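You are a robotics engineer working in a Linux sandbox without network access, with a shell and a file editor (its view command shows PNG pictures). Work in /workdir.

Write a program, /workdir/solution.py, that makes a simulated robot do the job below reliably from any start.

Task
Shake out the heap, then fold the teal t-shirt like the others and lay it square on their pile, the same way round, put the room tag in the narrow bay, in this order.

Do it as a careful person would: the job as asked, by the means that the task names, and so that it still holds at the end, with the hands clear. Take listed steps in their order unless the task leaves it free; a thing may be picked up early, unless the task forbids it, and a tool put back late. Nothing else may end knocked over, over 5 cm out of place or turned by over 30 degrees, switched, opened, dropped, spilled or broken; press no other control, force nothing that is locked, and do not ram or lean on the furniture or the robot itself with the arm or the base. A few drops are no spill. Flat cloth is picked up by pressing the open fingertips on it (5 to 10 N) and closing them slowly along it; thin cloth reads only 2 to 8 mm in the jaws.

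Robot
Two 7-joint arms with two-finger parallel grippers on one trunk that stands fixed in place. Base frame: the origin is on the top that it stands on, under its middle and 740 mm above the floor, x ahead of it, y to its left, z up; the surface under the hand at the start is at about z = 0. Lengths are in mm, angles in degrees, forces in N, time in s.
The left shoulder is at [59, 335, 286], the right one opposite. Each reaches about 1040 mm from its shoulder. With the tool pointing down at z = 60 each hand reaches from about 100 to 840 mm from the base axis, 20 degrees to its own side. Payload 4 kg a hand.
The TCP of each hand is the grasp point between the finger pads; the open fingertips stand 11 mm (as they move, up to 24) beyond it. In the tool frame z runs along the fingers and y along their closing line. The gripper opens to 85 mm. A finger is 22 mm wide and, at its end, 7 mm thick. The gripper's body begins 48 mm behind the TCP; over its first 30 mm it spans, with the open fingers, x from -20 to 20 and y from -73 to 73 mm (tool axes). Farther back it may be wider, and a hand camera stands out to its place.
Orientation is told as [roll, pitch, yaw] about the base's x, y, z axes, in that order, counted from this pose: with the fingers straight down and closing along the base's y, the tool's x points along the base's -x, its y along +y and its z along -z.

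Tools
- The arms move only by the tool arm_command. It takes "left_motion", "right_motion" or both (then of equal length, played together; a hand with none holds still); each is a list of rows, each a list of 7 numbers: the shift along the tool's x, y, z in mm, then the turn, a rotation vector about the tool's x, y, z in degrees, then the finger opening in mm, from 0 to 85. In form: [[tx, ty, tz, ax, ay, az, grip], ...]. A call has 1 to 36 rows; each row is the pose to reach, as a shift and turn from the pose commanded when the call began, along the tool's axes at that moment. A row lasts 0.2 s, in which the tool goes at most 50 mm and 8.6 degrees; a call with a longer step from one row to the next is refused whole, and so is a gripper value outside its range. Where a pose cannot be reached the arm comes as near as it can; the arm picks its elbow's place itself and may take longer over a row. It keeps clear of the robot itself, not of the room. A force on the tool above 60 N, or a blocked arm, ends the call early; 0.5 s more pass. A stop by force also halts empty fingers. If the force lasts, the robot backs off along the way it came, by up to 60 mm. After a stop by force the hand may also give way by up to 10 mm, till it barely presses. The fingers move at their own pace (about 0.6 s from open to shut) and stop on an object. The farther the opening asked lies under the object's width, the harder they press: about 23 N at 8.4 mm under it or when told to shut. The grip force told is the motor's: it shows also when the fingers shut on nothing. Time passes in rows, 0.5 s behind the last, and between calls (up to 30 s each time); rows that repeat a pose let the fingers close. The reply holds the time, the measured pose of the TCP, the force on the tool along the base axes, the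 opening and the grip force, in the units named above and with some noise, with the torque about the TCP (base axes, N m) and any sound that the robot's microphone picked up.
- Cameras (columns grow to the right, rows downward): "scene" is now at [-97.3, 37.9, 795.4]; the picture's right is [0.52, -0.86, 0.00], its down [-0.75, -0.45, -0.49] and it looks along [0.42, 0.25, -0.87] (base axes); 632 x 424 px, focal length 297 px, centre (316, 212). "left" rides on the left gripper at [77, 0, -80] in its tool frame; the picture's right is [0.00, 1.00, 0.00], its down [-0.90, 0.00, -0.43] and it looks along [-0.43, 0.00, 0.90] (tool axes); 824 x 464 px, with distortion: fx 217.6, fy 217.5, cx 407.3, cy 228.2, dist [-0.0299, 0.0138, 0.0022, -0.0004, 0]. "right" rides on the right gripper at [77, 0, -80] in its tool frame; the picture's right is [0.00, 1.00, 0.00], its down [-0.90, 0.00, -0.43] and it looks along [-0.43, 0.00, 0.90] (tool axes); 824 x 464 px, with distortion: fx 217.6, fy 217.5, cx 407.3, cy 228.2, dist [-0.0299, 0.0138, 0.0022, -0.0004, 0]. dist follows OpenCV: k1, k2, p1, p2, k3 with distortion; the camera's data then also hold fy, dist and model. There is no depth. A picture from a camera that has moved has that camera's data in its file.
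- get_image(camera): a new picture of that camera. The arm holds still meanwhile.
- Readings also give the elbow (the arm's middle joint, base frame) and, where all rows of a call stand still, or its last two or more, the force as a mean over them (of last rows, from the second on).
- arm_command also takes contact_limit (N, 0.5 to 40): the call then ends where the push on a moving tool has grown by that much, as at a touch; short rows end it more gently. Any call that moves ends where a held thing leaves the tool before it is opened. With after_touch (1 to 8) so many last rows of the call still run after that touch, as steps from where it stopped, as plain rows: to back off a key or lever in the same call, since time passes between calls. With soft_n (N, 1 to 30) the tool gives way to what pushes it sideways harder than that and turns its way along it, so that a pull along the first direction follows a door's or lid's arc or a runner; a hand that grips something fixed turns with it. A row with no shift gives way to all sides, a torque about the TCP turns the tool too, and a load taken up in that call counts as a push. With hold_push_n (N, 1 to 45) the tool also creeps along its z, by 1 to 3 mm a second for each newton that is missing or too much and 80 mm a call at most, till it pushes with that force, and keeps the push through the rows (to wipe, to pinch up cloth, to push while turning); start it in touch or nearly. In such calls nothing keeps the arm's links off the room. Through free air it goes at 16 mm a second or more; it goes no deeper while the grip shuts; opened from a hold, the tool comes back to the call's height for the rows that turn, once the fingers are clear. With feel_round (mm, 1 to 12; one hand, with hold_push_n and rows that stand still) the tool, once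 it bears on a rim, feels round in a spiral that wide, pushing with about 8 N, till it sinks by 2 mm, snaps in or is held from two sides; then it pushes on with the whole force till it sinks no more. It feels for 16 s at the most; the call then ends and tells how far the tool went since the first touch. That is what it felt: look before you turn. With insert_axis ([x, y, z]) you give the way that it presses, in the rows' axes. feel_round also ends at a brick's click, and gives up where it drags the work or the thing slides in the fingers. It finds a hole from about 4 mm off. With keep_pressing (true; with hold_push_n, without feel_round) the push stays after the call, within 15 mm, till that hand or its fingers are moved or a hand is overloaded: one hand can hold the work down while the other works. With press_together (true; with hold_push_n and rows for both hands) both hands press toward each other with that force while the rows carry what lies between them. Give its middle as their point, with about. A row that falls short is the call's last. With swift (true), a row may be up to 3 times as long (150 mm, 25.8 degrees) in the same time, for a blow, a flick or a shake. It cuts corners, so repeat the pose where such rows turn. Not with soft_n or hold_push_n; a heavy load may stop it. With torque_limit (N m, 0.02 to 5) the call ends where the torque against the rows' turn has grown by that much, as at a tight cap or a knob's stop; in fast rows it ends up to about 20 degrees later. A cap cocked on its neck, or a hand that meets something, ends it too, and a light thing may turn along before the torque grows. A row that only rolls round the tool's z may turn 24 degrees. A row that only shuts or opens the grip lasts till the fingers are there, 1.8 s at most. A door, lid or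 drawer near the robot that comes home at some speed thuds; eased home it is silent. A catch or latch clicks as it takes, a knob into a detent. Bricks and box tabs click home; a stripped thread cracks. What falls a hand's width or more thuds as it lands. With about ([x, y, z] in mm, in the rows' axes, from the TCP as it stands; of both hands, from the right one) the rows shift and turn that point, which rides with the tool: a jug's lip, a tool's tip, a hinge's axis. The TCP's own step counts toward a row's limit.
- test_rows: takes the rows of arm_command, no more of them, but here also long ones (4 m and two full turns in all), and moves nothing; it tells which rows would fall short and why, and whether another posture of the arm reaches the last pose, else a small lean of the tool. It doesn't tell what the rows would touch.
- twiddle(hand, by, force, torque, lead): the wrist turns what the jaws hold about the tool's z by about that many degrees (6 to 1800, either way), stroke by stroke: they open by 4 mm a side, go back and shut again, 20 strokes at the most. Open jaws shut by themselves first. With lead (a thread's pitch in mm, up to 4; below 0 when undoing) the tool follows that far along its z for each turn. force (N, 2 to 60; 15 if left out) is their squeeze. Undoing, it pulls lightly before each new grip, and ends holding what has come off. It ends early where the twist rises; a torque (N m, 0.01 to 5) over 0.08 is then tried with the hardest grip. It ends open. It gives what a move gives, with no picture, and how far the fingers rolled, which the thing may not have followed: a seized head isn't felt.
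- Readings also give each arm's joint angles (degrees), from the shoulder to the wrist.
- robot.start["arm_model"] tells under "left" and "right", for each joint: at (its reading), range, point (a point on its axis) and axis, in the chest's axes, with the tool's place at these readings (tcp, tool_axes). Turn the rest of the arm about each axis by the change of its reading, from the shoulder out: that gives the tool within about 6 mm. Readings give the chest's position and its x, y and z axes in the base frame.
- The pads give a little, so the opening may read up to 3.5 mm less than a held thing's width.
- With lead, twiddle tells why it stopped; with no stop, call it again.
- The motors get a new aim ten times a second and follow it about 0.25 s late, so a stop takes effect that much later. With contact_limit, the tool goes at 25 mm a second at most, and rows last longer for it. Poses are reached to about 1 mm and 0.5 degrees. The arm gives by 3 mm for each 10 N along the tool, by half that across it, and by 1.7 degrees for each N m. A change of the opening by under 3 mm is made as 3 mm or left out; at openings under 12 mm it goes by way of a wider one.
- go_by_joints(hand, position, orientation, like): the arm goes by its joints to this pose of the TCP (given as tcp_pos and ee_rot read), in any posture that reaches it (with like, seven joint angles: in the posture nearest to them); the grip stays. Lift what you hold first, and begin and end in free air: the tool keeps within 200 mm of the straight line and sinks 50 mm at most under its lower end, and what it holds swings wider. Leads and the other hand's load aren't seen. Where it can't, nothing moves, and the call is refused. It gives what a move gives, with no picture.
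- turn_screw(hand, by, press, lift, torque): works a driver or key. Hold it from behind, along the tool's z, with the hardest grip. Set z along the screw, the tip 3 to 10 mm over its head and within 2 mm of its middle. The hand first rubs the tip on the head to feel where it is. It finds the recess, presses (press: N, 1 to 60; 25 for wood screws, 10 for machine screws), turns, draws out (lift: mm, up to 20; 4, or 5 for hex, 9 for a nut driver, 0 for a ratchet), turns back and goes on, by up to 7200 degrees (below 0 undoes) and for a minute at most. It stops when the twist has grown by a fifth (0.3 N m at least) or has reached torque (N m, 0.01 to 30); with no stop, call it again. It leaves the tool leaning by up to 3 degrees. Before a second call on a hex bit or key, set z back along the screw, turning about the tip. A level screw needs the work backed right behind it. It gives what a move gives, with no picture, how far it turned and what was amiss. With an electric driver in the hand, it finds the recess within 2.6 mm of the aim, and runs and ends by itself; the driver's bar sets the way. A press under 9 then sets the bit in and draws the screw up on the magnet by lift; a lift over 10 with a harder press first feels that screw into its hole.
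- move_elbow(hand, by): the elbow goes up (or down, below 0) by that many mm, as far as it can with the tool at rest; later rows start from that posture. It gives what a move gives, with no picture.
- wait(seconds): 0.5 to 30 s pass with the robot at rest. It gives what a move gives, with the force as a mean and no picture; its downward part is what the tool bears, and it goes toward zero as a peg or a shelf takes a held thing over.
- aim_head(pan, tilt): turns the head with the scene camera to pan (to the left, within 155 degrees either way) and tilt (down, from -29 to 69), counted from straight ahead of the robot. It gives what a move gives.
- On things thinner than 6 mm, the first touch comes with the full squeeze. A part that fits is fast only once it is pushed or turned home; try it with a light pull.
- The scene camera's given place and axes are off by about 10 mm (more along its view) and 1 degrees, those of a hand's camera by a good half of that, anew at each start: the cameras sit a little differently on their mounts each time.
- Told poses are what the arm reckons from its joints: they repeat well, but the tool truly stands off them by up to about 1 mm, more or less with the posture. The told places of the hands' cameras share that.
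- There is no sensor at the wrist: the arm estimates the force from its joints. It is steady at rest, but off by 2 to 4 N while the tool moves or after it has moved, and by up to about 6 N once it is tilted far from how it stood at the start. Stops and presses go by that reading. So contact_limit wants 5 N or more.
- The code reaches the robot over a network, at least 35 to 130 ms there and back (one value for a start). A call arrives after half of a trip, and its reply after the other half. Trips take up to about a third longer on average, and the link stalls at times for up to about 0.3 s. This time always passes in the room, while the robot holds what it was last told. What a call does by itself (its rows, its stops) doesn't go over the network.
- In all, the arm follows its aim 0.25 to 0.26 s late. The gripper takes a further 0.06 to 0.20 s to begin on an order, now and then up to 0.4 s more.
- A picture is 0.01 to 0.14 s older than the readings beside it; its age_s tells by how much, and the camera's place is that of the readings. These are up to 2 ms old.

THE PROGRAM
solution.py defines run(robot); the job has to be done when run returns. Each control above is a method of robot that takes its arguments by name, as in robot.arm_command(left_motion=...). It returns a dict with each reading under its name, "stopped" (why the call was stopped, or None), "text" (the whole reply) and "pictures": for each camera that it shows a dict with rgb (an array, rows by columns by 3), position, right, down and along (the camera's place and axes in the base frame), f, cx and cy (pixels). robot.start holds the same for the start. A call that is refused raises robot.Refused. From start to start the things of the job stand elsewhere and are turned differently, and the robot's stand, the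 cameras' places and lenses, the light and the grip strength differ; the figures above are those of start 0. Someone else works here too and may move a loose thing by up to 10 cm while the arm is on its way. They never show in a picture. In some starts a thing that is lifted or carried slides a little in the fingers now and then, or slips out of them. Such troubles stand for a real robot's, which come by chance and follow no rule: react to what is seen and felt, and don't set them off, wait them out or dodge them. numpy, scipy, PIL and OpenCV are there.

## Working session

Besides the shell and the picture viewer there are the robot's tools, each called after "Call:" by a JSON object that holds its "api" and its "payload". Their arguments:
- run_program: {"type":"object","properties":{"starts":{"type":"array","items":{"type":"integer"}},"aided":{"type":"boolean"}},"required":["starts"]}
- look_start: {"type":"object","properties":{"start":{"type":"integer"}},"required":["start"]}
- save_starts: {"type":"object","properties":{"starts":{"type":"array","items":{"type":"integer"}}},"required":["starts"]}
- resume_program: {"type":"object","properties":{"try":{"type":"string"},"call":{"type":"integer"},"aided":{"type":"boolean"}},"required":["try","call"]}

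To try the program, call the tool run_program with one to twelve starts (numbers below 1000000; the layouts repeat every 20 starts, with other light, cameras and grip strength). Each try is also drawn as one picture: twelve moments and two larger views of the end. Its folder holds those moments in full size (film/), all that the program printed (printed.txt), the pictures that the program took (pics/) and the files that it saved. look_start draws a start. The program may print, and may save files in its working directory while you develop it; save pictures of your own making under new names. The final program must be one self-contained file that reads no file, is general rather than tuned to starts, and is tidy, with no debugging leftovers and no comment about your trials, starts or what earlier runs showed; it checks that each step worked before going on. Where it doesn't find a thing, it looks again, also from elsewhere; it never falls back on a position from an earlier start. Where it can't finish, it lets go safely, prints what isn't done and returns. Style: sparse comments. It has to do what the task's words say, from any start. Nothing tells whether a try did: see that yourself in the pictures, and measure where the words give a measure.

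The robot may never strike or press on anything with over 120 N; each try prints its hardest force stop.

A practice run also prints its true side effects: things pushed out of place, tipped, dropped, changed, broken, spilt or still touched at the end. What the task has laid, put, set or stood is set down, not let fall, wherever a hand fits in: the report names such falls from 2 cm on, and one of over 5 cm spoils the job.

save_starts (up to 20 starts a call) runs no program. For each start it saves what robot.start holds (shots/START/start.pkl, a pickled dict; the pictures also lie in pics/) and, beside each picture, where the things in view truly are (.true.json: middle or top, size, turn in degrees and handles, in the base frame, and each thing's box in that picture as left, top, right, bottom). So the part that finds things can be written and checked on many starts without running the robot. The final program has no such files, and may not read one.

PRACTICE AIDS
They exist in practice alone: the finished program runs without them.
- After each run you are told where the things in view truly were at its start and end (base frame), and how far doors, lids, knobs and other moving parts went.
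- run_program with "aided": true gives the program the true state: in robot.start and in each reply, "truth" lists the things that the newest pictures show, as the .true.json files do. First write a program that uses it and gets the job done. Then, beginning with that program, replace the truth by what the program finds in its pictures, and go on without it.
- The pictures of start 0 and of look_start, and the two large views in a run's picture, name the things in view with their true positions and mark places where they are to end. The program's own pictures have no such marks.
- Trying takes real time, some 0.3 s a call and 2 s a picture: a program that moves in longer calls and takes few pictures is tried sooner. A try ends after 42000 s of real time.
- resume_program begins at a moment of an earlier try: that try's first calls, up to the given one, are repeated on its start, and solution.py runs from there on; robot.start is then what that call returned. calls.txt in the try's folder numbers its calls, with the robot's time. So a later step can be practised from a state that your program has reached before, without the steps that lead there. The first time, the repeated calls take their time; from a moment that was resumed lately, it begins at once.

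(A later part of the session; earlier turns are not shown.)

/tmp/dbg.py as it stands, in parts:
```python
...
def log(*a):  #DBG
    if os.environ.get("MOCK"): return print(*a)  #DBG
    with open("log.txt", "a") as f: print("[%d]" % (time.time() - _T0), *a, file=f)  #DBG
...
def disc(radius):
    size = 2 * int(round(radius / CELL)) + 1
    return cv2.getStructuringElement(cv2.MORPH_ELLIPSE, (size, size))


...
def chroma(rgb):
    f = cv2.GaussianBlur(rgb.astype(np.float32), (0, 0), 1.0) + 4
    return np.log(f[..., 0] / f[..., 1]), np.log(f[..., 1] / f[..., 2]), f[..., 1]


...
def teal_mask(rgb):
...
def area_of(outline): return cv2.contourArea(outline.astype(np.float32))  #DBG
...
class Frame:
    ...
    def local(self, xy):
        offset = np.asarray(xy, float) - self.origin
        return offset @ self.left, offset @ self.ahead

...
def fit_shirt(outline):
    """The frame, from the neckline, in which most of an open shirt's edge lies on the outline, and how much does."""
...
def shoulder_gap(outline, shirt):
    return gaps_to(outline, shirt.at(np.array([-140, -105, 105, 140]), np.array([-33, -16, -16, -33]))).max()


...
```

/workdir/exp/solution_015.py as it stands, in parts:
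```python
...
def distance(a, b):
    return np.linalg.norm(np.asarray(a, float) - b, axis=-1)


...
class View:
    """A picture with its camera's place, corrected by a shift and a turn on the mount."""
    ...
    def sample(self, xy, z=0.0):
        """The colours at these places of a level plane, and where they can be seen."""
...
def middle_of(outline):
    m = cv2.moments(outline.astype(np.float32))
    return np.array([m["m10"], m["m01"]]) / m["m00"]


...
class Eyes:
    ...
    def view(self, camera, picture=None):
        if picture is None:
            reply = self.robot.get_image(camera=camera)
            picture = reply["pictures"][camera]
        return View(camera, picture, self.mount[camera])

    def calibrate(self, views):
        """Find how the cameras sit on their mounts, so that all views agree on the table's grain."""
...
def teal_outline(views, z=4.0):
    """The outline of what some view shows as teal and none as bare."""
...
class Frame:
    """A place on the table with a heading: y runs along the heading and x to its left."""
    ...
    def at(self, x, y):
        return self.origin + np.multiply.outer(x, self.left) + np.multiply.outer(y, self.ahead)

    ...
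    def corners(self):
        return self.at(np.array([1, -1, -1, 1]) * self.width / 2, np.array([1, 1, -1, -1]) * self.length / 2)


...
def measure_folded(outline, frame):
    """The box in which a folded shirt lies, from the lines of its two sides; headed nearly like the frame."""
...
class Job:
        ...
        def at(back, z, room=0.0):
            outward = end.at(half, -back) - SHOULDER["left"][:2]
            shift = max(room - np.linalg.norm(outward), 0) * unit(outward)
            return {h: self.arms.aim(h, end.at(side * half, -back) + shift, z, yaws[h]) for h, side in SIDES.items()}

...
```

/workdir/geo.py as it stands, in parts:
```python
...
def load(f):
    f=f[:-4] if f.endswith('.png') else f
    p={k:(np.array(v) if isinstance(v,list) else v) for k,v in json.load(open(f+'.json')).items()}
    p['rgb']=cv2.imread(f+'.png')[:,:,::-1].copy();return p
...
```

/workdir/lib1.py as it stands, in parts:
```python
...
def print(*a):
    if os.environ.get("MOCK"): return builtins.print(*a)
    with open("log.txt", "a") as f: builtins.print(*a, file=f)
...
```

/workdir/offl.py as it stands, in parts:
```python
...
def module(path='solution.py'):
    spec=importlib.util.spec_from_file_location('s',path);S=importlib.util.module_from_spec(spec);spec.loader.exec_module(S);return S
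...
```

View /workdir/view/a.png

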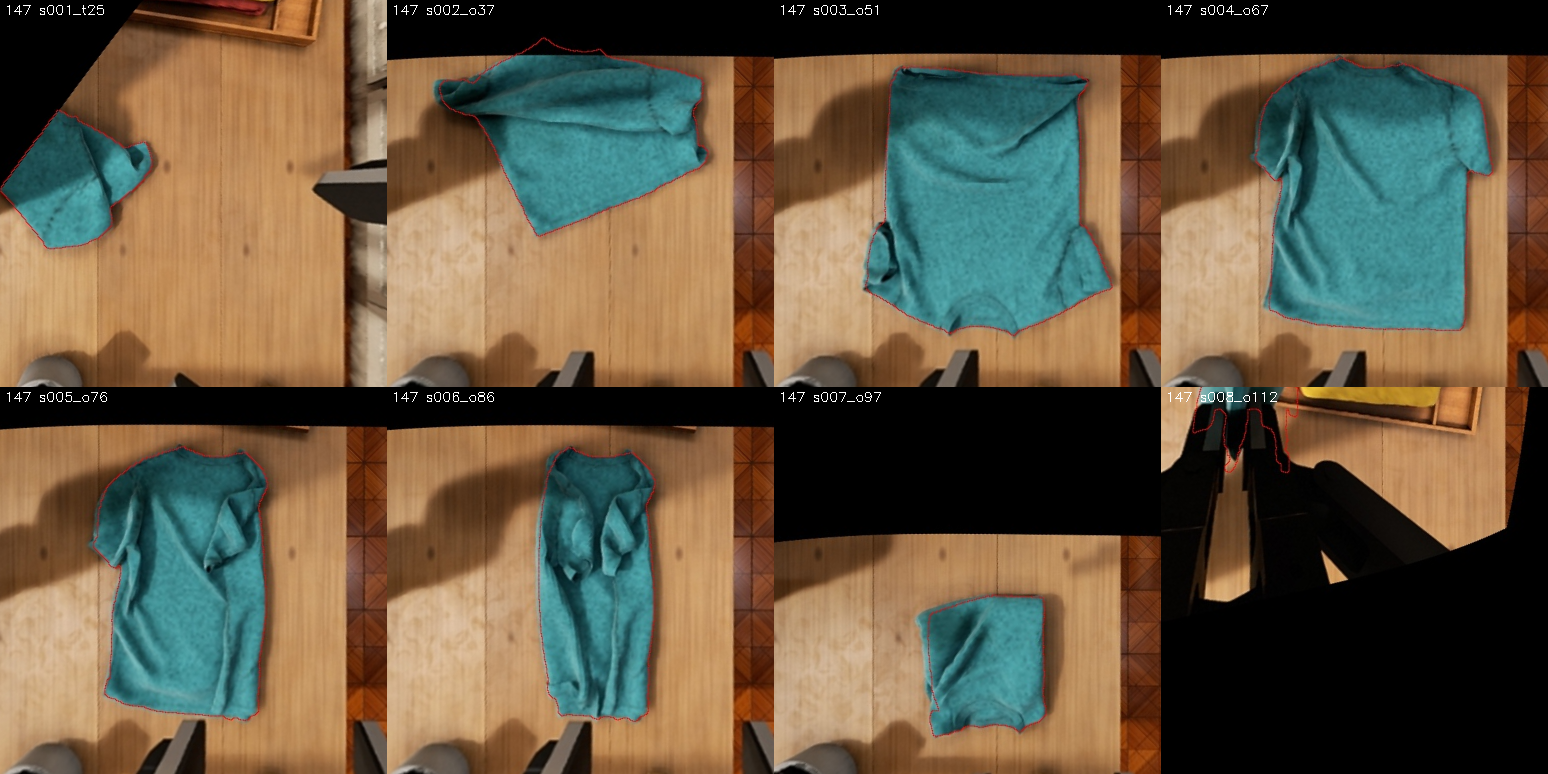

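```bash
cd /workdir && cat ev.py; cat geo.py | head -30; ls runs/014_start21 runs/014_start21/pics | head -90; cat runs/015_start147/calls.txt | sed -n 80,130p | cut -c1-150
```

```text
"""ev.py RUN 'start:x,y,yaw' ... : measure the finished stack from the program's own pictures against the true pile."""
import sys,glob,os,numpy as np,cv2,offl,geo
S=offl.module();run=sys.argv[1];ims=[]
for a in sys.argv[2:]:
    n,p=a.split(':');x,y,yaw=map(float,p.split(','));d=f'runs/{run}_start{n}'
    fs=sorted(glob.glob(d+'/pics/*.png'));cam=lambda f:f[:-4].split('_')[-1]
    eyes=S.Eyes(None);eyes.calibrate([eyes.view(cam(f),geo.load(f)) for f in fs[:9]])
    pile=S.Frame((x,y),yaw+90,229,189);best=None
    for f in fs[9:][::-1]:
        if cam(f)!='left': continue
        v=eyes.view('left',geo.load(f))
        if v.position[2]<330 or S.distance(v.position[:2],pile.origin)>260: continue
        if not v.sample(S.Frame((x,y),yaw+90,200,160).corners()[None],58)[1].all(): continue
        o=S.teal_outline([v],60)
        if o is not None and S.distance(S.middle_of(o),pile.origin)<60: best=v,o,f;break
    if best is None: print(n,'no view');continue
    v,o,f=best;b=S.measure_folded(o,pile);px,py=pile.local(o);bx,by=b.local(o)
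    beyond=np.array([px.max()-94.5,-px.min()-94.5,py.max()-114.5,-py.min()-114.5])
    print(n,os.path.basename(f),'size %.0f x %.0f'%(np.ptp(py),np.ptp(px)),'edges',beyond.round().astype(int),'turn %.1f'%S.wrap(b.angle-pile.angle),'sticks out %.0f'%(abs(bx).max()-b.width/2))
    g=np.meshgrid(np.arange(140,-140,-1.0),np.arange(150,-200,-1.0));im=np.ascontiguousarray(v.sample(pile.at(*g),60)[0][:,:,::-1])
    cv2.rectangle(im,(46,36),(234,264),(0,0,255),1);cv2.putText(im,n,(4,16),0,0.6,(255,255,255),2);ims.append(im)
while len(ims)%5: ims.append(ims[0]*0)
cv2.imwrite('view/a.png',np.vstack([np.hstack(ims[i:i+5]) for i in range(0,len(ims),5)]))
import numpy as np, cv2
def project(p,P):
    P=np.asarray(P,float); d=P-p['position']
    x=d@p['right']; y=d@p['down']; z=d@p['along']
    z=np.where(z<1,np.nan,z)
    x=x/z;y=y/z
    if 'dist' in p:
        k1,k2,p1,p2,k3=p['dist']; r2=x*x+y*y
        q=1+k1*r2+k2*r2*r2+k3*r2**3
        x,y=x*q+2*p1*x*y+p2*(r2+2*x*x), y*q+p1*(r2+2*y*y)+2*p2*x*y
    return np.stack([p['cx']+p['f']*x,p['cy']+p.get('fy',p['f'])*y],-1)
def ortho(p,x0,x1,y0,y1,z=0,s=1.0):
    xs=np.arange(x1,x0,-s); ys=np.arange(y1,y0,-s)
    X,Y=np.meshgrid(xs,ys,indexing='ij')
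    uv=np.nan_to_num(project(p,np.stack([X,Y,X*0+z],-1)),nan=-1).astype(np.float32)
    return cv2.remap(p['rgb'],uv[...,0],uv[...,1],cv2.INTER_CUBIC)
import json,glob
def load(f):
    f=f[:-4] if f.endswith('.png') else f
    p={k:(np.array(v) if isinstance(v,list) else v) for k,v in json.load(open(f+'.json')).items()}
    p['rgb']=cv2.imread(f+'.png')[:,:,::-1].copy();return p
def ortho_uv(p,u0,u1,v0,v1,z=0,s=1.0):
    U,V=np.meshgrid(np.arange(u1,u0,-s),np.arange(v1,v0,-s),indexing='ij')
    uv=np.nan_to_num(project(p,np.stack([(U-V)/2**.5,(U+V)/2**.5,U*0+z],-1)),nan=-1).astype(np.float32)
    return cv2.remap(p['rgb'],uv[...,0],uv[...,1],cv2.INTER_CUBIC)
def touv(P):
    P=np.asarray(P,float);return np.stack([(P[...,0]+P[...,1])/2**.5,(P[...,1]-P[...,0])/2**.5],-1)
runs/014_start21:
calls.txt
film
film.png
log.txt
pics
printed.txt
s01_heap.jpg
s02_strip.jpg
s03_open.jpg
s04_open.jpg
s05_open.jpg
s06_side.jpg
s07_side.jpg
s08_half.jpg
s09_final.jpg
solution.py

runs/014_start21/pics:
000_left.json
000_left.png
000_right.json
000_right.png
000_scene.json
000_scene.png
002_left.json
002_left.png
003_right.json
003_right.png
005_left.json
005_left.png
006_right.json
006_right.png
009_left.json
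009_left.png
010_right.json
010_right.png
014_left.json
014_left.png
025_right.json
025_right.png
036_left.json
036_left.png
037_right.json
037_right.png
048_left.json
048_left.png
049_right.json
049_right.png
065_left.json
065_left.png
066_right.json
066_right.png
075_left.json
075_left.png
076_right.json
076_right.png
085_left.json
085_left.png
086_right.json
086_right.png
096_left.json
096_left.png
097_right.json
097_right.png
100_left.json
100_left.png
108_left.json
108_left.png
109_right.json
109_right.png
110_scene.json
110_scene.png
117_left.json
117_left.png
120_left.json
120_left.png
121_scene.json
121_scene.png
124_left.json
124_left.png
133_left.json
133_left.png
134_scene.json
134_scene.png
136_left.json
136_left.png
147_left.json
147_left.png
158_left.json
80 162.9 s arm_command
81 165.6 s move_elbow
82 167.4 s move_elbow
83 169.4 s arm_command
84 172.1 s arm_command
85 177.6 s arm_command
86 177.7 s get_image
87 177.9 s get_image
88 178.1 s get_image
89 181.5 s arm_command
90 183.1 s arm_command
91 184.1 s arm_command
92 188.6 s arm_command
93 190.1 s arm_command
94 190.2 s get_image
95 192.0 s arm_command
96 193.3 s arm_command
97 193.4 s get_image
98 193.7 s get_image
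99 196.5 s arm_command
100 197.8 s arm_command
101 197.9 s get_image
102 199.1 s arm_command
103 200.8 s arm_command
104 202.0 s arm_command
105 205.0 s arm_command
106 207.2 s arm_command
107 208.1 s arm_command
108 210.1 s arm_command
109 212.9 s arm_command
110 214.6 s arm_command
111 214.7 s get_image
112 218.1 s arm_command
```

```bash
cd /workdir && cat > pk.py <<'E'
"""pk.py RUNDIR... : collect the package's views on the table and on the pile -> /tmp/pk_<run>.pkl"""
import sys,glob,os,numpy as np,cv2,offl,geo,pickle
from multiprocessing import Pool
S=offl.module('exp/solution_015.py')
def one(d):
    num=lambda f:int(os.path.basename(f).split('_')[0]);cam=lambda f:f[:-4].split('_')[-1]
    fs=sorted(glob.glob(d+'/pics/*.png'),key=lambda f:(num(f),f))
    eyes=S.Eyes(None);vs=eyes.calibrate([eyes.view(cam(f),geo.load(f)) for f in fs[:9]])
    pile=next(filter(None,map(S.find_pile,[v for v in vs if v.camera!='scene'])),None)
    out=[]
    fs=fs[9:][-60:]
    for i,f in enumerate(fs):
        if cam(f)=='scene': continue
        p=geo.load(f);z=p['position'][2]
        if cam(f)=='right' and i and cam(fs[i-1])=='left' and num(fs[i-1])==num(f)-1 and 340<z<410:
            v=[eyes.view(cam(g),geo.load(g)) for g in fs[i-1:i+1]];o=S.teal_outline(v,12)
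            if o is not None and 30000<S.area_of(o) <60000 if hasattr(S,'area_of') else o is not None and 30000<cv2.contourArea(o.astype(np.float32))<60000:
                out.append(('table',fs[i-1:i+1],o))
        if cam(f)=='left' and 370<z<420 and pile is not None and S.distance(p['position'][:2],pile.origin)<220:
            v=eyes.view('left',p);o=S.teal_outline([v],58)
            if o is not None and S.distance(S.middle_of(o),pile.origin)<70 and cv2.contourArea(o.astype(np.float32))>33000 and v.sample(S.Frame(S.middle_of(o),pile.angle,200,160).corners()[None],58)[1].all():
                out.append(('pile',[f],o))
    return d,eyes.mount,pile and (pile.origin,pile.angle),out
if __name__=='__main__':
    res=Pool(4).map(one,sys.argv[1:])
    old=pickle.load(open('/tmp/pk.pkl','rb')) if os.path.exists('/tmp/pk.pkl') else {}
    for r in res: old[r[0]]=r;print(r[0],[(k,os.path.basename(f[0])) for k,f,o in r[3]])
    pickle.dump(old,open('/tmp/pk.pkl','wb'))
E
nproc; time python pk.py runs/012_start* runs/013_start* runs/014_start* runs/015_start*
```

```text
2
runs/012_start13 []
runs/012_start14 [('table', '092_left.png')]
runs/012_start18 [('table', '092_left.png'), ('table', '105_left.png'), ('pile', '114_left.png')]
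runs/012_start2 []
runs/012_start4 [('table', '091_left.png'), ('pile', '115_left.png'), ('table', '258_left.png'), ('pile', '279_left.png')]
runs/012_start5 [('table', '092_left.png'), ('pile', '113_left.png'), ('pile', '128_left.png')]
runs/012_start6 [('table', '092_left.png'), ('table', '107_left.png'), ('pile', '116_left.png')]
runs/012_start7 [('table', '094_left.png')]
runs/012_start8 [('table', '110_left.png'), ('pile', '133_left.png')]
runs/012_start9 [('table', '118_left.png'), ('table', '130_left.png'), ('pile', '139_left.png')]
runs/013_start0 [('table', '092_left.png'), ('table', '105_left.png')]
runs/013_start1 []
runs/013_start10 [('table', '122_left.png'), ('pile', '143_left.png')]
runs/013_start11 [('table', '095_left.png'), ('table', '110_left.png'), ('pile', '119_left.png')]
runs/013_start12 []
runs/013_start13 [('table', '095_left.png')]
runs/013_start15 [('table', '094_left.png'), ('table', '106_left.png'), ('pile', '115_left.png')]
runs/013_start16 [('table', '106_left.png'), ('table', '120_left.png'), ('pile', '129_left.png')]
runs/013_start19 []
runs/013_start7 [('table', '148_left.png')]
runs/014_start21 [('table', '096_left.png'), ('table', '108_left.png'), ('pile', '117_left.png')]
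runs/014_start22 [('table', '112_left.png'), ('table', '126_left.png'), ('pile', '135_left.png')]
runs/014_start23 [('table', '094_left.png'), ('pile', '116_left.png')]
runs/014_start24 [('table', '092_left.png'), ('pile', '116_left.png')]
runs/014_start25 [('table', '094_left.png'), ('table', '108_left.png'), ('pile', '117_left.png')]
runs/014_start26 [('table', '092_left.png'), ('table', '107_left.png'), ('pile', '116_left.png')]
runs/014_start27 [('table', '123_left.png'), ('table', '137_left.png')]
runs/014_start28 [('table', '092_left.png'), ('pile', '116_left.png')]
runs/014_start29 []
runs/014_start37 [('table', '109_left.png'), ('table', '121_left.png'), ('pile', '130_left.png')]
runs/015_start140 [('table', '108_left.png'), ('table', '121_left.png')]
runs/015_start141 []
runs/015_start142 [('table', '104_left.png'), ('table', '116_left.png'), ('pile', '125_left.png')]
runs/015_start143 [('table', '129_left.png'), ('table', '143_left.png'), ('pile', '152_left.png')]
runs/015_start144 [('table', '108_left.png'), ('table', '121_left.png'), ('pile', '130_left.png')]
runs/015_start145 [('table', '096_left.png'), ('pile', '117_left.png')]
runs/015_start146 [('table', '136_left.png'), ('pile', '159_left.png')]
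runs/015_start147 [('table', '096_left.png')]
runs/015_start148 [('table', '867_left.png'), ('table', '879_left.png'), ('pile', '887_left.png')]
runs/015_start149 [('table', '109_left.png'), ('table', '122_left.png'), ('pile', '131_left.png')]
real	1m48.148s
user	3m17.846s
sys	0m8.499s
```

```bash
cd /workdir && cat > pk2.py <<'E'
import pickle,numpy as np,cv2,offl,geo,sys,os
S=offl.module('exp/solution_015.py')
D=pickle.load(open('/tmp/pk.pkl','rb'))
def items(kind):
    for d,(_,mount,pile,out) in sorted(D.items()):
        last=-99
        for k,fs,o in out:
            n=int(os.path.basename(fs[0]).split('_')[0])
            if k!=kind: continue
            if kind=='table' and n-last<20: continue
            last=n
            vs=[S.View(f[:-4].split('_')[-1],geo.load(f),mount[f[:-4].split('_')[-1]]) for f in fs]
            box=S.measure_folded(o,S.Frame(S.middle_of(o),45 if kind=='table' else pile[1]+180))
            yield d[5:].replace('start','')+':%d'%n,vs,o,box
if __name__=='__main__':
    kind=sys.argv[1];ims=[]
    for name,vs,o,box in items(kind):
        g=np.meshgrid(np.arange(125,-125,-1.3),np.arange(135,-140,-1.3));im=np.ascontiguousarray(vs[0].sample(box.at(*g),12 if kind=='table' else 58)[0][:,:,::-1])
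        cv2.putText(im,name,(4,12),0,0.45,(255,255,255),1);ims.append(im)
    c=8
    while len(ims)%c: ims.append(ims[0]*0)
    cv2.imwrite('view/a.png',np.vstack([np.hstack(ims[i:i+c]) for i in range(0,len(ims),c)]))
E
python pk2.py table
```

```text
(no output)
```

View /workdir/view/a.png

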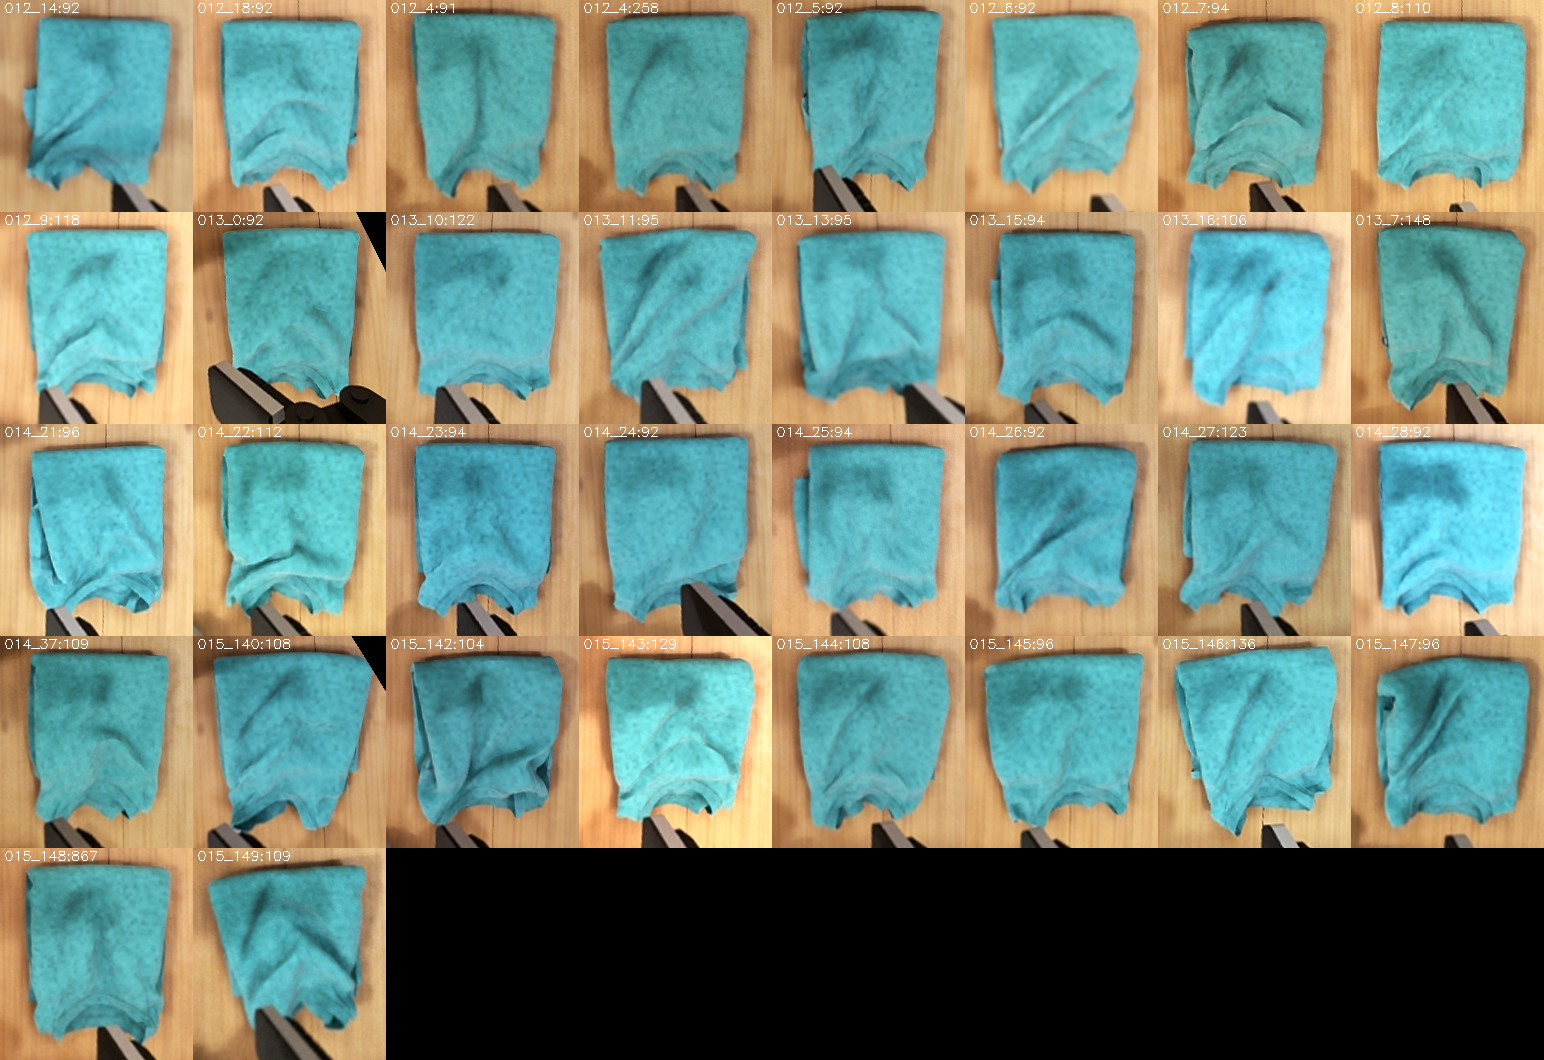

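```bash
cd /workdir && sed -i 's/and v.sample(S.Frame(S.middle_of(o),pile.angle,200,160).corners()\[None\],58)\[1\].all():/and v.sample(S.Frame(S.middle_of(o),pile.angle,150,130).corners()[None],58)[1].all():/; s/370<z<420/350<z<420/; s/pile.origin)<220/pile.origin)<260/; s/pile.origin)<70/pile.origin)<130/' pk.py && python pk.py runs/012_start7 runs/012_start14 runs/013_start0 runs/013_start13 runs/013_start7 runs/014_start27 runs/015_start140 runs/015_start147; python pk2.py pile
```

```text
runs/012_start7 [('table', '094_left.png')]
runs/012_start14 [('table', '092_left.png')]
runs/013_start0 [('table', '092_left.png'), ('table', '105_left.png')]
runs/013_start13 [('table', '095_left.png')]
runs/013_start7 [('table', '148_left.png')]
runs/014_start27 [('table', '123_left.png'), ('table', '137_left.png')]
runs/015_start140 [('table', '108_left.png'), ('table', '121_left.png')]
runs/015_start147 [('table', '096_left.png')]
```

View /workdir/view/a.png

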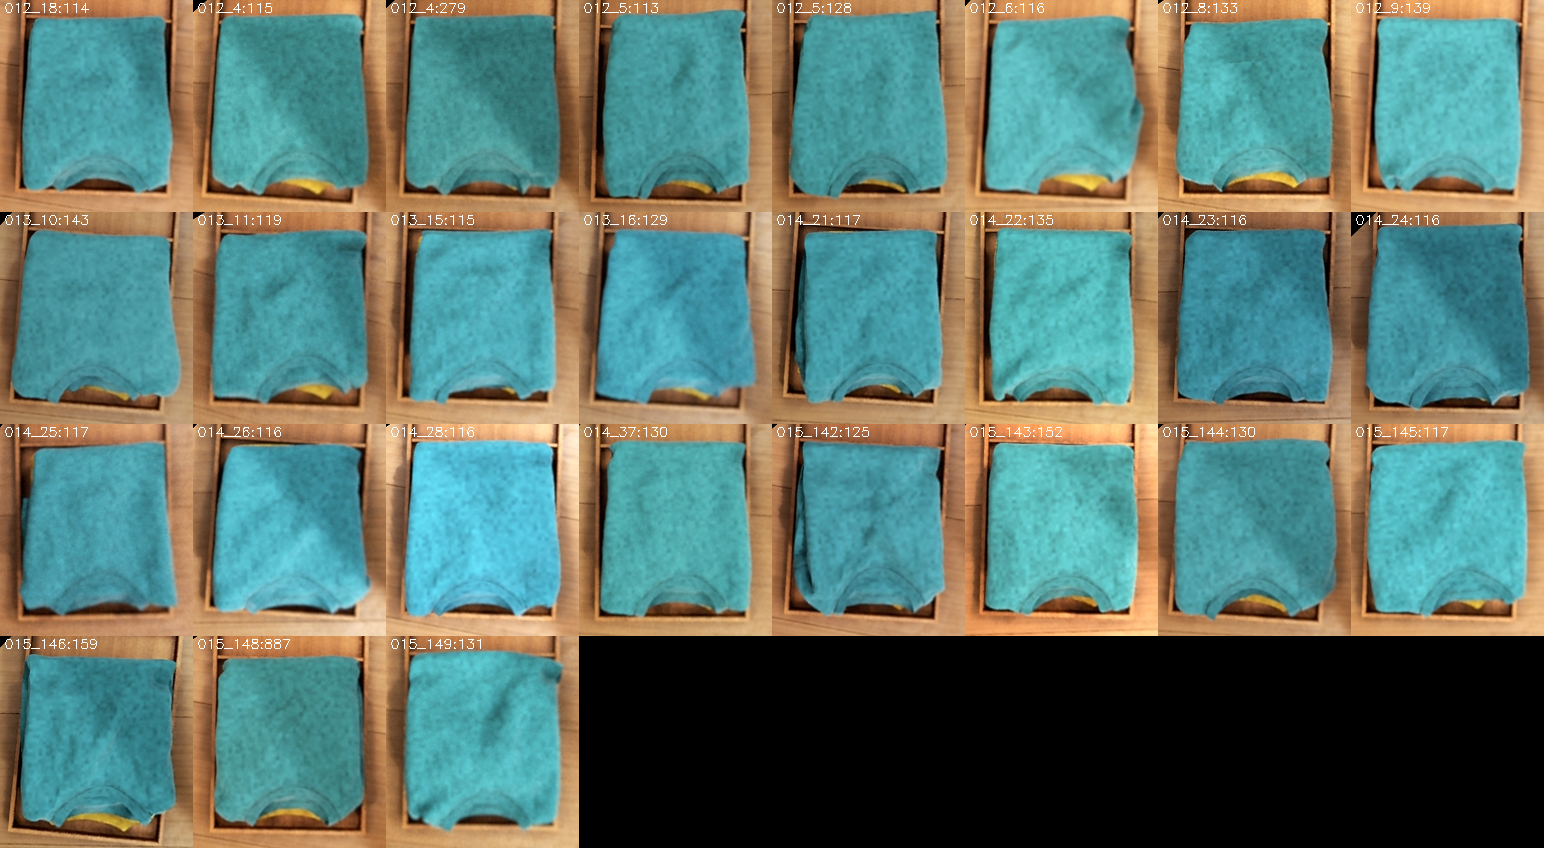

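```bash
cd /workdir && python - <<'E'
s=open('pk.py').read()
s=s.replace("pile=next(filter(None,map(S.find_pile,[v for v in vs if v.camera!='scene'])),None)","pile=next(filter(None,map(S.find_pile,[v for v in vs if v.camera!='scene']+vs)),None)")
open('pk.py','w').write(s)
E
python pk.py runs/012_start7 runs/012_start14 runs/013_start0 runs/013_start13 runs/013_start7 runs/014_start27 runs/015_start140 runs/015_start147; python - <<'E'
import geo,glob
for f in sorted(glob.glob('/workdir/runs/015_start147/pics/1*_left.png')): print(f,geo.load(f)['position'].round())
import pickle;print(pickle.load(open('/tmp/pk.pkl','rb'))['runs/015_start147'][2])
E
```

```text
runs/012_start7 [('table', '094_left.png'), ('pile', '118_left.png')]
runs/012_start14 [('table', '092_left.png'), ('pile', '115_left.png')]
runs/013_start0 [('table', '092_left.png'), ('table', '105_left.png'), ('pile', '114_left.png')]
runs/013_start13 [('table', '095_left.png'), ('pile', '119_left.png')]
runs/013_start7 [('table', '148_left.png'), ('pile', '169_left.png')]
runs/014_start27 [('table', '123_left.png'), ('table', '137_left.png'), ('pile', '145_left.png')]
runs/015_start140 [('table', '108_left.png'), ('table', '121_left.png'), ('pile', '130_left.png')]
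runs/015_start147 [('table', '096_left.png'), ('pile', '120_left.png')]
/workdir/runs/015_start147/pics/102_left.png [718. 314. 373.]
/workdir/runs/015_start147/pics/111_left.png [714. 504. 356.]
/workdir/runs/015_start147/pics/120_left.png [712. 309. 385.]
/workdir/runs/015_start147/pics/123_left.png [785. 201. 378.]
/workdir/runs/015_start147/pics/127_left.png [ 269. -335.  219.]
/workdir/runs/015_start147/pics/138_left.png [776. 113. 255.]
(array([664.65064395, 316.83264606]), np.float64(127.98692892486541))
```

```bash
cd /workdir && cat > pk3.py <<'E'
import pk2,numpy as np,cv2
S=pk2.S;ims=[]
def creases(view,box,z):
    x,y=np.meshgrid(np.arange(-130,131,1.5),np.arange(-150,151,1.5))
    rgb=view.sample(box.at(x,y),z)[0]
    teal=S.teal_mask(rgb).astype(np.uint8)
    light=np.log(S.chroma(rgb)[2])
    inside=(abs(x)<box.width/2-22)&(y>55-box.length/2)&(y<box.length/2-15)
    valley=cv2.morphologyEx(light,cv2.MORPH_BLACKHAT,S.disc(9))
    return rgb,valley,inside,teal
for name,vs,o,box in pk2.items('pile'):
    rgb,valley,inside,teal=creases(vs[0],box,58)
    x,y=box.local(o)
    # collar notch: centre of the deficit along the collar's end
    xs=np.arange(-70,71,2.0);e=np.array([y[(abs(x-a)<3)&(y<0)].min(initial=0) for a in xs])+box.length/2
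    notch=np.convolve(e,np.hanning(35),'same');c=xs[notch.argmax()]
    print(name,'size %.0f x %.0f (%.0f)'%(box.length,box.width,np.ptp(x)),'valley',[int((valley[inside]>t).sum()*2.25) for t in (0.12,0.2,0.3)],'notch',c,'full %.2f'%(cv2.contourArea(o.astype(np.float32))/box.length/box.width))
    im=np.hstack([rgb[::-1,::-1,::-1],cv2.cvtColor(np.uint8(np.clip(valley*600*(0.4+0.6*inside),0,255))[::-1,::-1],cv2.COLOR_GRAY2BGR)]).copy()
    cv2.putText(im,name,(4,12),0,0.45,(255,255,255),1)
    if name.startswith(('015','014_21','012_6','012_7','012_14','013_7','013_13','014_27')): ims.append(im)
c=4
while len(ims)%c: ims.append(ims[0]*0)
cv2.imwrite('view/a.png',np.vstack([np.hstack(ims[i:i+c]) for i in range(0,len(ims),c)]))
E
python pk3.py
```

```text
012_14:115 size 229 x 184 (198) valley [173, 0, 0] notch -4.0 full 0.93
012_18:114 size 227 x 188 (194) valley [31, 0, 0] notch -2.0 full 0.94
012_4:115 size 232 x 196 (203) valley [119, 0, 0] notch -16.0 full 0.92
012_4:279 size 231 x 193 (199) valley [126, 0, 0] notch -2.0 full 0.94
012_5:113 size 243 x 185 (192) valley [348, 4, 0] notch -10.0 full 0.91
012_5:128 size 241 x 193 (203) valley [108, 0, 0] notch -10.0 full 0.91
012_6:116 size 228 x 190 (205) valley [186, 0, 0] notch -22.0 full 0.91
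012_7:118 size 223 x 188 (194) valley [918, 418, 209] notch 6.0 full 0.94
012_8:133 size 221 x 194 (202) valley [218, 0, 0] notch -20.0 full 0.90
012_9:139 size 224 x 186 (191) valley [24, 0, 0] notch 4.0 full 0.94
013_0:114 size 229 x 188 (199) valley [36, 0, 0] notch -12.0 full 0.95
013_10:143 size 223 x 198 (219) valley [36, 0, 0] notch 6.0 full 0.93
013_11:119 size 222 x 195 (201) valley [443, 4, 0] notch -34.0 full 0.92
013_13:119 size 222 x 196 (203) valley [47, 0, 0] notch -4.0 full 0.95
013_15:115 size 225 x 184 (190) valley [240, 0, 0] notch -14.0 full 0.92
013_16:129 size 225 x 195 (207) valley [333, 13, 0] notch -4.0 full 0.91
013_7:169 size 232 x 196 (206) valley [519, 11, 0] notch -6.0 full 0.93
014_21:117 size 224 x 186 (193) valley [189, 6, 0] notch -14.0 full 0.91
014_22:135 size 229 x 180 (189) valley [301, 13, 0] notch 4.0 full 0.93
014_23:116 size 226 x 195 (202) valley [366, 0, 0] notch -12.0 full 0.94
014_24:116 size 238 x 206 (211) valley [364, 0, 0] notch -22.0 full 0.92
014_25:117 size 222 x 191 (202) valley [72, 0, 0] notch -20.0 full 0.91
014_26:116 size 218 x 190 (204) valley [72, 0, 0] notch -4.0 full 0.96
014_27:145 size 233 x 200 (208) valley [344, 13, 0] notch -2.0 full 0.91
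014_28:116 size 227 x 194 (202) valley [132, 2, 0] notch 6.0 full 0.95
014_37:130 size 226 x 189 (195) valley [119, 0, 0] notch -2.0 full 0.94
015_140:130 size 229 x 198 (208) valley [252, 0, 0] notch 2.0 full 0.96
015_142:125 size 224 x 189 (195) valley [621, 146, 0] notch -8.0 full 0.92
015_143:152 size 221 x 192 (197) valley [173, 0, 0] notch -16.0 full 0.93
015_144:130 size 231 x 205 (209) valley [191, 0, 0] notch -2.0 full 0.90
015_145:117 size 227 x 203 (207) valley [249, 13, 0] notch -42.0 full 0.92
015_146:159 size 223 x 196 (203) valley [938, 29, 0] notch 0.0 full 0.93
015_147:120 size 223 x 201 (212) valley [2146, 1194, 884] notch -6.0 full 0.91
015_148:887 size 217 x 189 (193) valley [164, 0, 0] notch -2.0 full 0.93
015_149:131 size 232 x 198 (204) valley [560, 85, 0] notch -6.0 full 0.93
```

View /workdir/view/a.png

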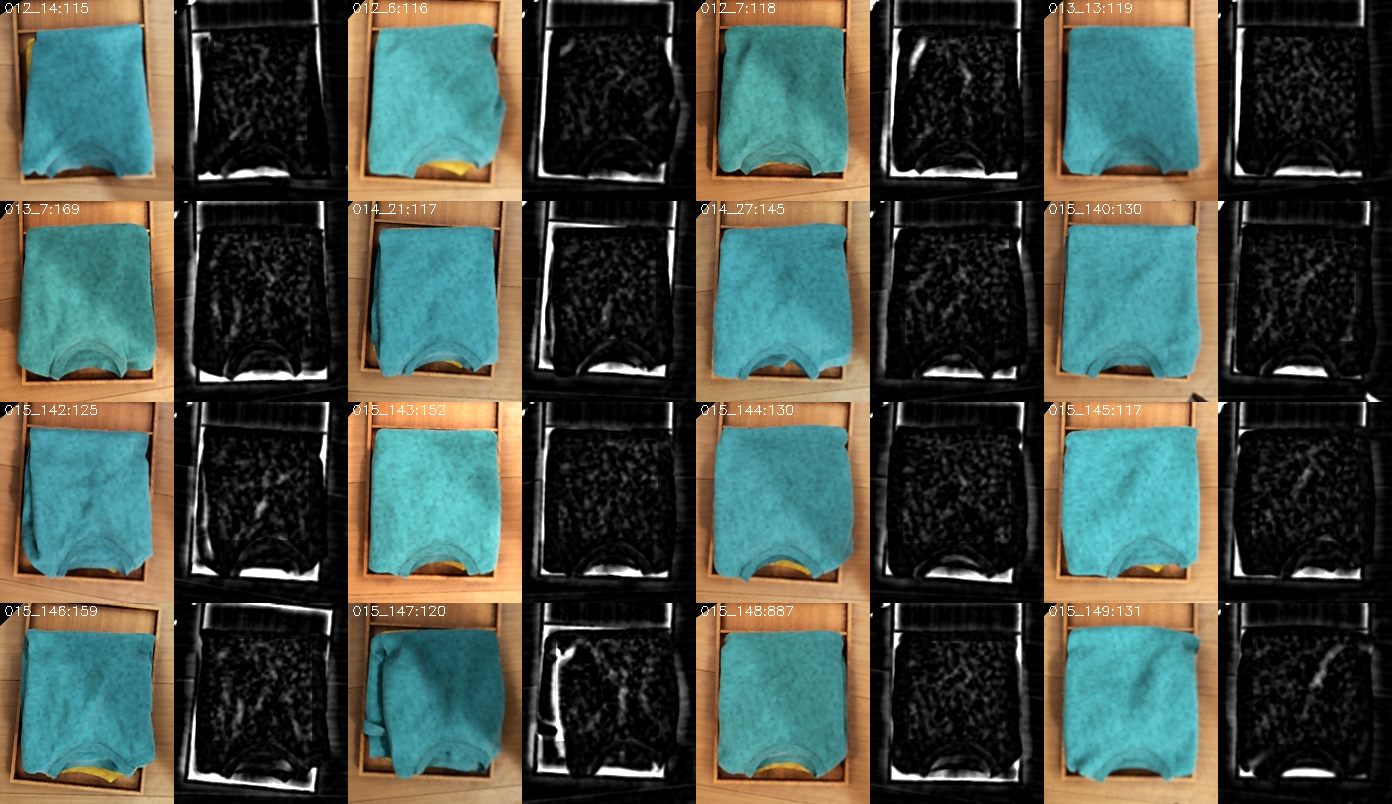

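```bash
cd /workdir && cat > pk4.py <<'E'
import pk2,numpy as np,cv2,glob,os,geo
S=pk2.S;ims=[]
def valley_of(view,box,z,X,Y):
    x,y=np.meshgrid(np.arange(-X,X+1,1.5),np.arange(-Y,Y+1,1.5))
    rgb,seen=view.sample(box.at(x,y),z)
    light=np.log(S.chroma(rgb)[2])
    return rgb,cv2.morphologyEx(light,cv2.MORPH_BLACKHAT,S.disc(9)),x,y,seen
for name,vs,o,box in pk2.items('table'):
    r=[]
    for v in vs:
        rgb,valley,x,y,seen=valley_of(v,box,12,130,150)
        inside=(abs(x)<box.width/2-12)&(y>75-box.length/2)&(y<box.length/2-12)&seen
        r.append([int((valley[inside]>t).sum()*2.25) for t in (0.2,0.3,0.45)])
    d='runs/'+name.split(':')[0].replace('_','_start');n=int(name.split(':')[1]);mount=pk2.D[d][1]
    # the accepted open state: last pair with a wide outline
    num=lambda f:int(os.path.basename(f).split('_')[0])
    rs=[f for f in sorted(glob.glob(d+'/pics/*_right.png'),key=num) if num(f)<n][::-1]
    for f in rs:
        g=d+'/pics/%03d_left.png'%(num(f)-1)
        if not os.path.exists(g): continue
        pv=[S.View(c,geo.load(h),mount[c]) for c,h in (('left',g),('right',f))];oo=S.teal_outline(pv,4)
        sh,m=S.fit_shirt(oo);xx,yy=sh.local(oo)
        if xx.max()>150 and xx.min()<-150: break
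    q=[]
    for v in pv:
        rgb,valley,x,y,seen=valley_of(v,S.Frame(sh.at(0,-210),sh.angle),4,240,240)
        inside=(abs(x)<140)&(abs(y+15)<170)&seen
        q.append([int((valley[inside]>t).sum()*2.25) for t in (0.2,0.3,0.45)])
    print(name,'table',r,'| open',q,'m',m,'sg %.0f'%S.shoulder_gap(oo,sh))
    im=cv2.resize(rgb[::-1,::-1,::-1],None,fx=.6,fy=.6,interpolation=cv2.INTER_AREA).copy();cv2.putText(im,name,(4,12),0,0.45,(255,255,255),1);ims.append(im)
c=8
while len(ims)%c: ims.append(ims[0]*0)
cv2.imwrite('view/a.png',np.vstack([np.hstack(ims[i:i+c]) for i in range(0,len(ims),c)]))
E
python pk4.py
```

```text
012_14:92 table [[148, 45, 0], [267, 103, 0]] | open [[2904, 985, 288], [7184, 2945, 506]] m 510 sg 247
012_18:92 table [[0, 0, 0], [243, 6, 0]] | open [[3458, 1163, 211], [6495, 3294, 265]] m 516 sg 234
012_4:91 table [[225, 45, 0], [832, 468, 209]] | open [[4540, 2112, 735], [5526, 3341, 1352]] m 492 sg 239
012_4:258 table [[155, 0, 0], [468, 101, 0]] | open [[4929, 1892, 326], [5258, 3114, 1134]] m 516 sg 234
012_5:92 table [[18, 0, 0], [272, 49, 0]] | open [[4983, 2301, 537], [6453, 2504, 382]] m 510 sg 237
012_6:92 table [[45, 0, 0], [1174, 616, 130]] | open [[2328, 769, 175], [7551, 3044, 625]] m 510 sg 237
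012_7:94 table [[675, 288, 36], [882, 472, 153]] | open [[6347, 3235, 1327], [9279, 4855, 1086]] m 504 sg 235
012_8:110 table [[0, 0, 0], [6, 0, 0]] | open [[5449, 1921, 560], [4522, 2515, 605]] m 504 sg 243
012_9:118 table [[247, 18, 0], [67, 0, 0]] | open [[4626, 1944, 560], [3444, 1476, 335]] m 516 sg 229
013_0:92 table [[20, 0, 0], [132, 0, 0]] | open [[7650, 3294, 1084], [8086, 3890, 504]] m 504 sg 244
013_10:122 table [[27, 0, 0], [24, 0, 0]] | open [[6185, 3298, 1017], [4533, 2443, 688]] m 504 sg 244
013_11:95 table [[569, 128, 0], [1406, 504, 6]] | open [[4457, 1786, 328], [5800, 2529, 470]] m 516 sg 224
013_13:95 table [[31, 0, 0], [472, 67, 0]] | open [[3489, 1320, 369], [3285, 1608, 335]] m 510 sg 229
013_15:94 table [[486, 9, 0], [441, 56, 0]] | open [[6174, 3431, 1046], [3989, 2148, 549]] m 492 sg 236
013_16:106 table [[164, 78, 0], [432, 193, 69]] | open [[3777, 1354, 236], [4320, 2344, 504]] m 516 sg 236
013_7:148 table [[418, 15, 0], [767, 290, 15]] | open [[4770, 2371, 605], [4599, 2745, 1095]] m 504 sg 235
014_21:96 table [[297, 247, 139], [144, 65, 47]] | open [[3206, 1390, 495], [3287, 1687, 535]] m 510 sg 240
014_22:112 table [[438, 103, 11], [436, 121, 0]] | open [[5964, 3152, 897], [4113, 2452, 832]] m 492 sg 243
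014_23:94 table [[15, 0, 0], [67, 0, 0]] | open [[5541, 2720, 650], [5535, 3460, 1503]] m 504 sg 232
014_24:92 table [[0, 0, 0], [45, 0, 0]] | open [[4146, 2076, 747], [4968, 3105, 1098]] m 510 sg 229
014_25:94 table [[180, 87, 13], [0, 0, 0]] | open [[2934, 1224, 616], [6176, 2403, 409]] m 498 sg 244
014_26:92 table [[468, 252, 36], [634, 353, 96]] | open [[5370, 2414, 956], [5337, 2934, 1143]] m 492 sg 241
014_27:123 table [[0, 0, 0], [11, 0, 0]] | open [[6450, 2439, 812], [9227, 4576, 1363]] m 474 sg 228
014_28:92 table [[54, 0, 0], [0, 0, 0]] | open [[3930, 1752, 747], [4765, 1599, 445]] m 516 sg 234
014_37:109 table [[346, 49, 0], [495, 114, 0]] | open [[5010, 2641, 810], [3134, 1361, 191]] m 498 sg 235
015_140:108 table [[571, 141, 0], [954, 497, 4]] | open [[8172, 3933, 1316], [8856, 4779, 1082]] m 516 sg 223
015_142:104 table [[1203, 450, 99], [706, 310, 103]] | open [[5850, 3318, 1273], [3987, 2063, 780]] m 510 sg 234
015_143:129 table [[243, 24, 0], [564, 175, 15]] | open [[6804, 3885, 1347], [4626, 1908, 504]] m 498 sg 242
015_144:108 table [[153, 2, 0], [769, 153, 0]] | open [[6689, 3492, 1053], [6709, 3892, 1332]] m 510 sg 230
015_145:96 table [[0, 0, 0], [141, 0, 0]] | open [[7627, 3939, 1707], [5366, 2677, 985]] m 522 sg 232
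015_146:136 table [[639, 200, 36], [1444, 542, 45]] | open [[4992, 2299, 603], [4333, 2603, 868]] m 492 sg 226
015_147:96 table [[2252, 1179, 234], [2655, 1923, 918]] | open [[6063, 3609, 1804], [7152, 4511, 2526]] m 504 sg 239
015_148:867 table [[2, 0, 0], [200, 42, 0]] | open [[5593, 2524, 1136], [4547, 2362, 843]] m 504 sg 228
015_149:109 table [[1534, 699, 94], [2007, 1104, 261]] | open [[7753, 3676, 976], [10408, 5042, 1561]] m 504 sg 225
```

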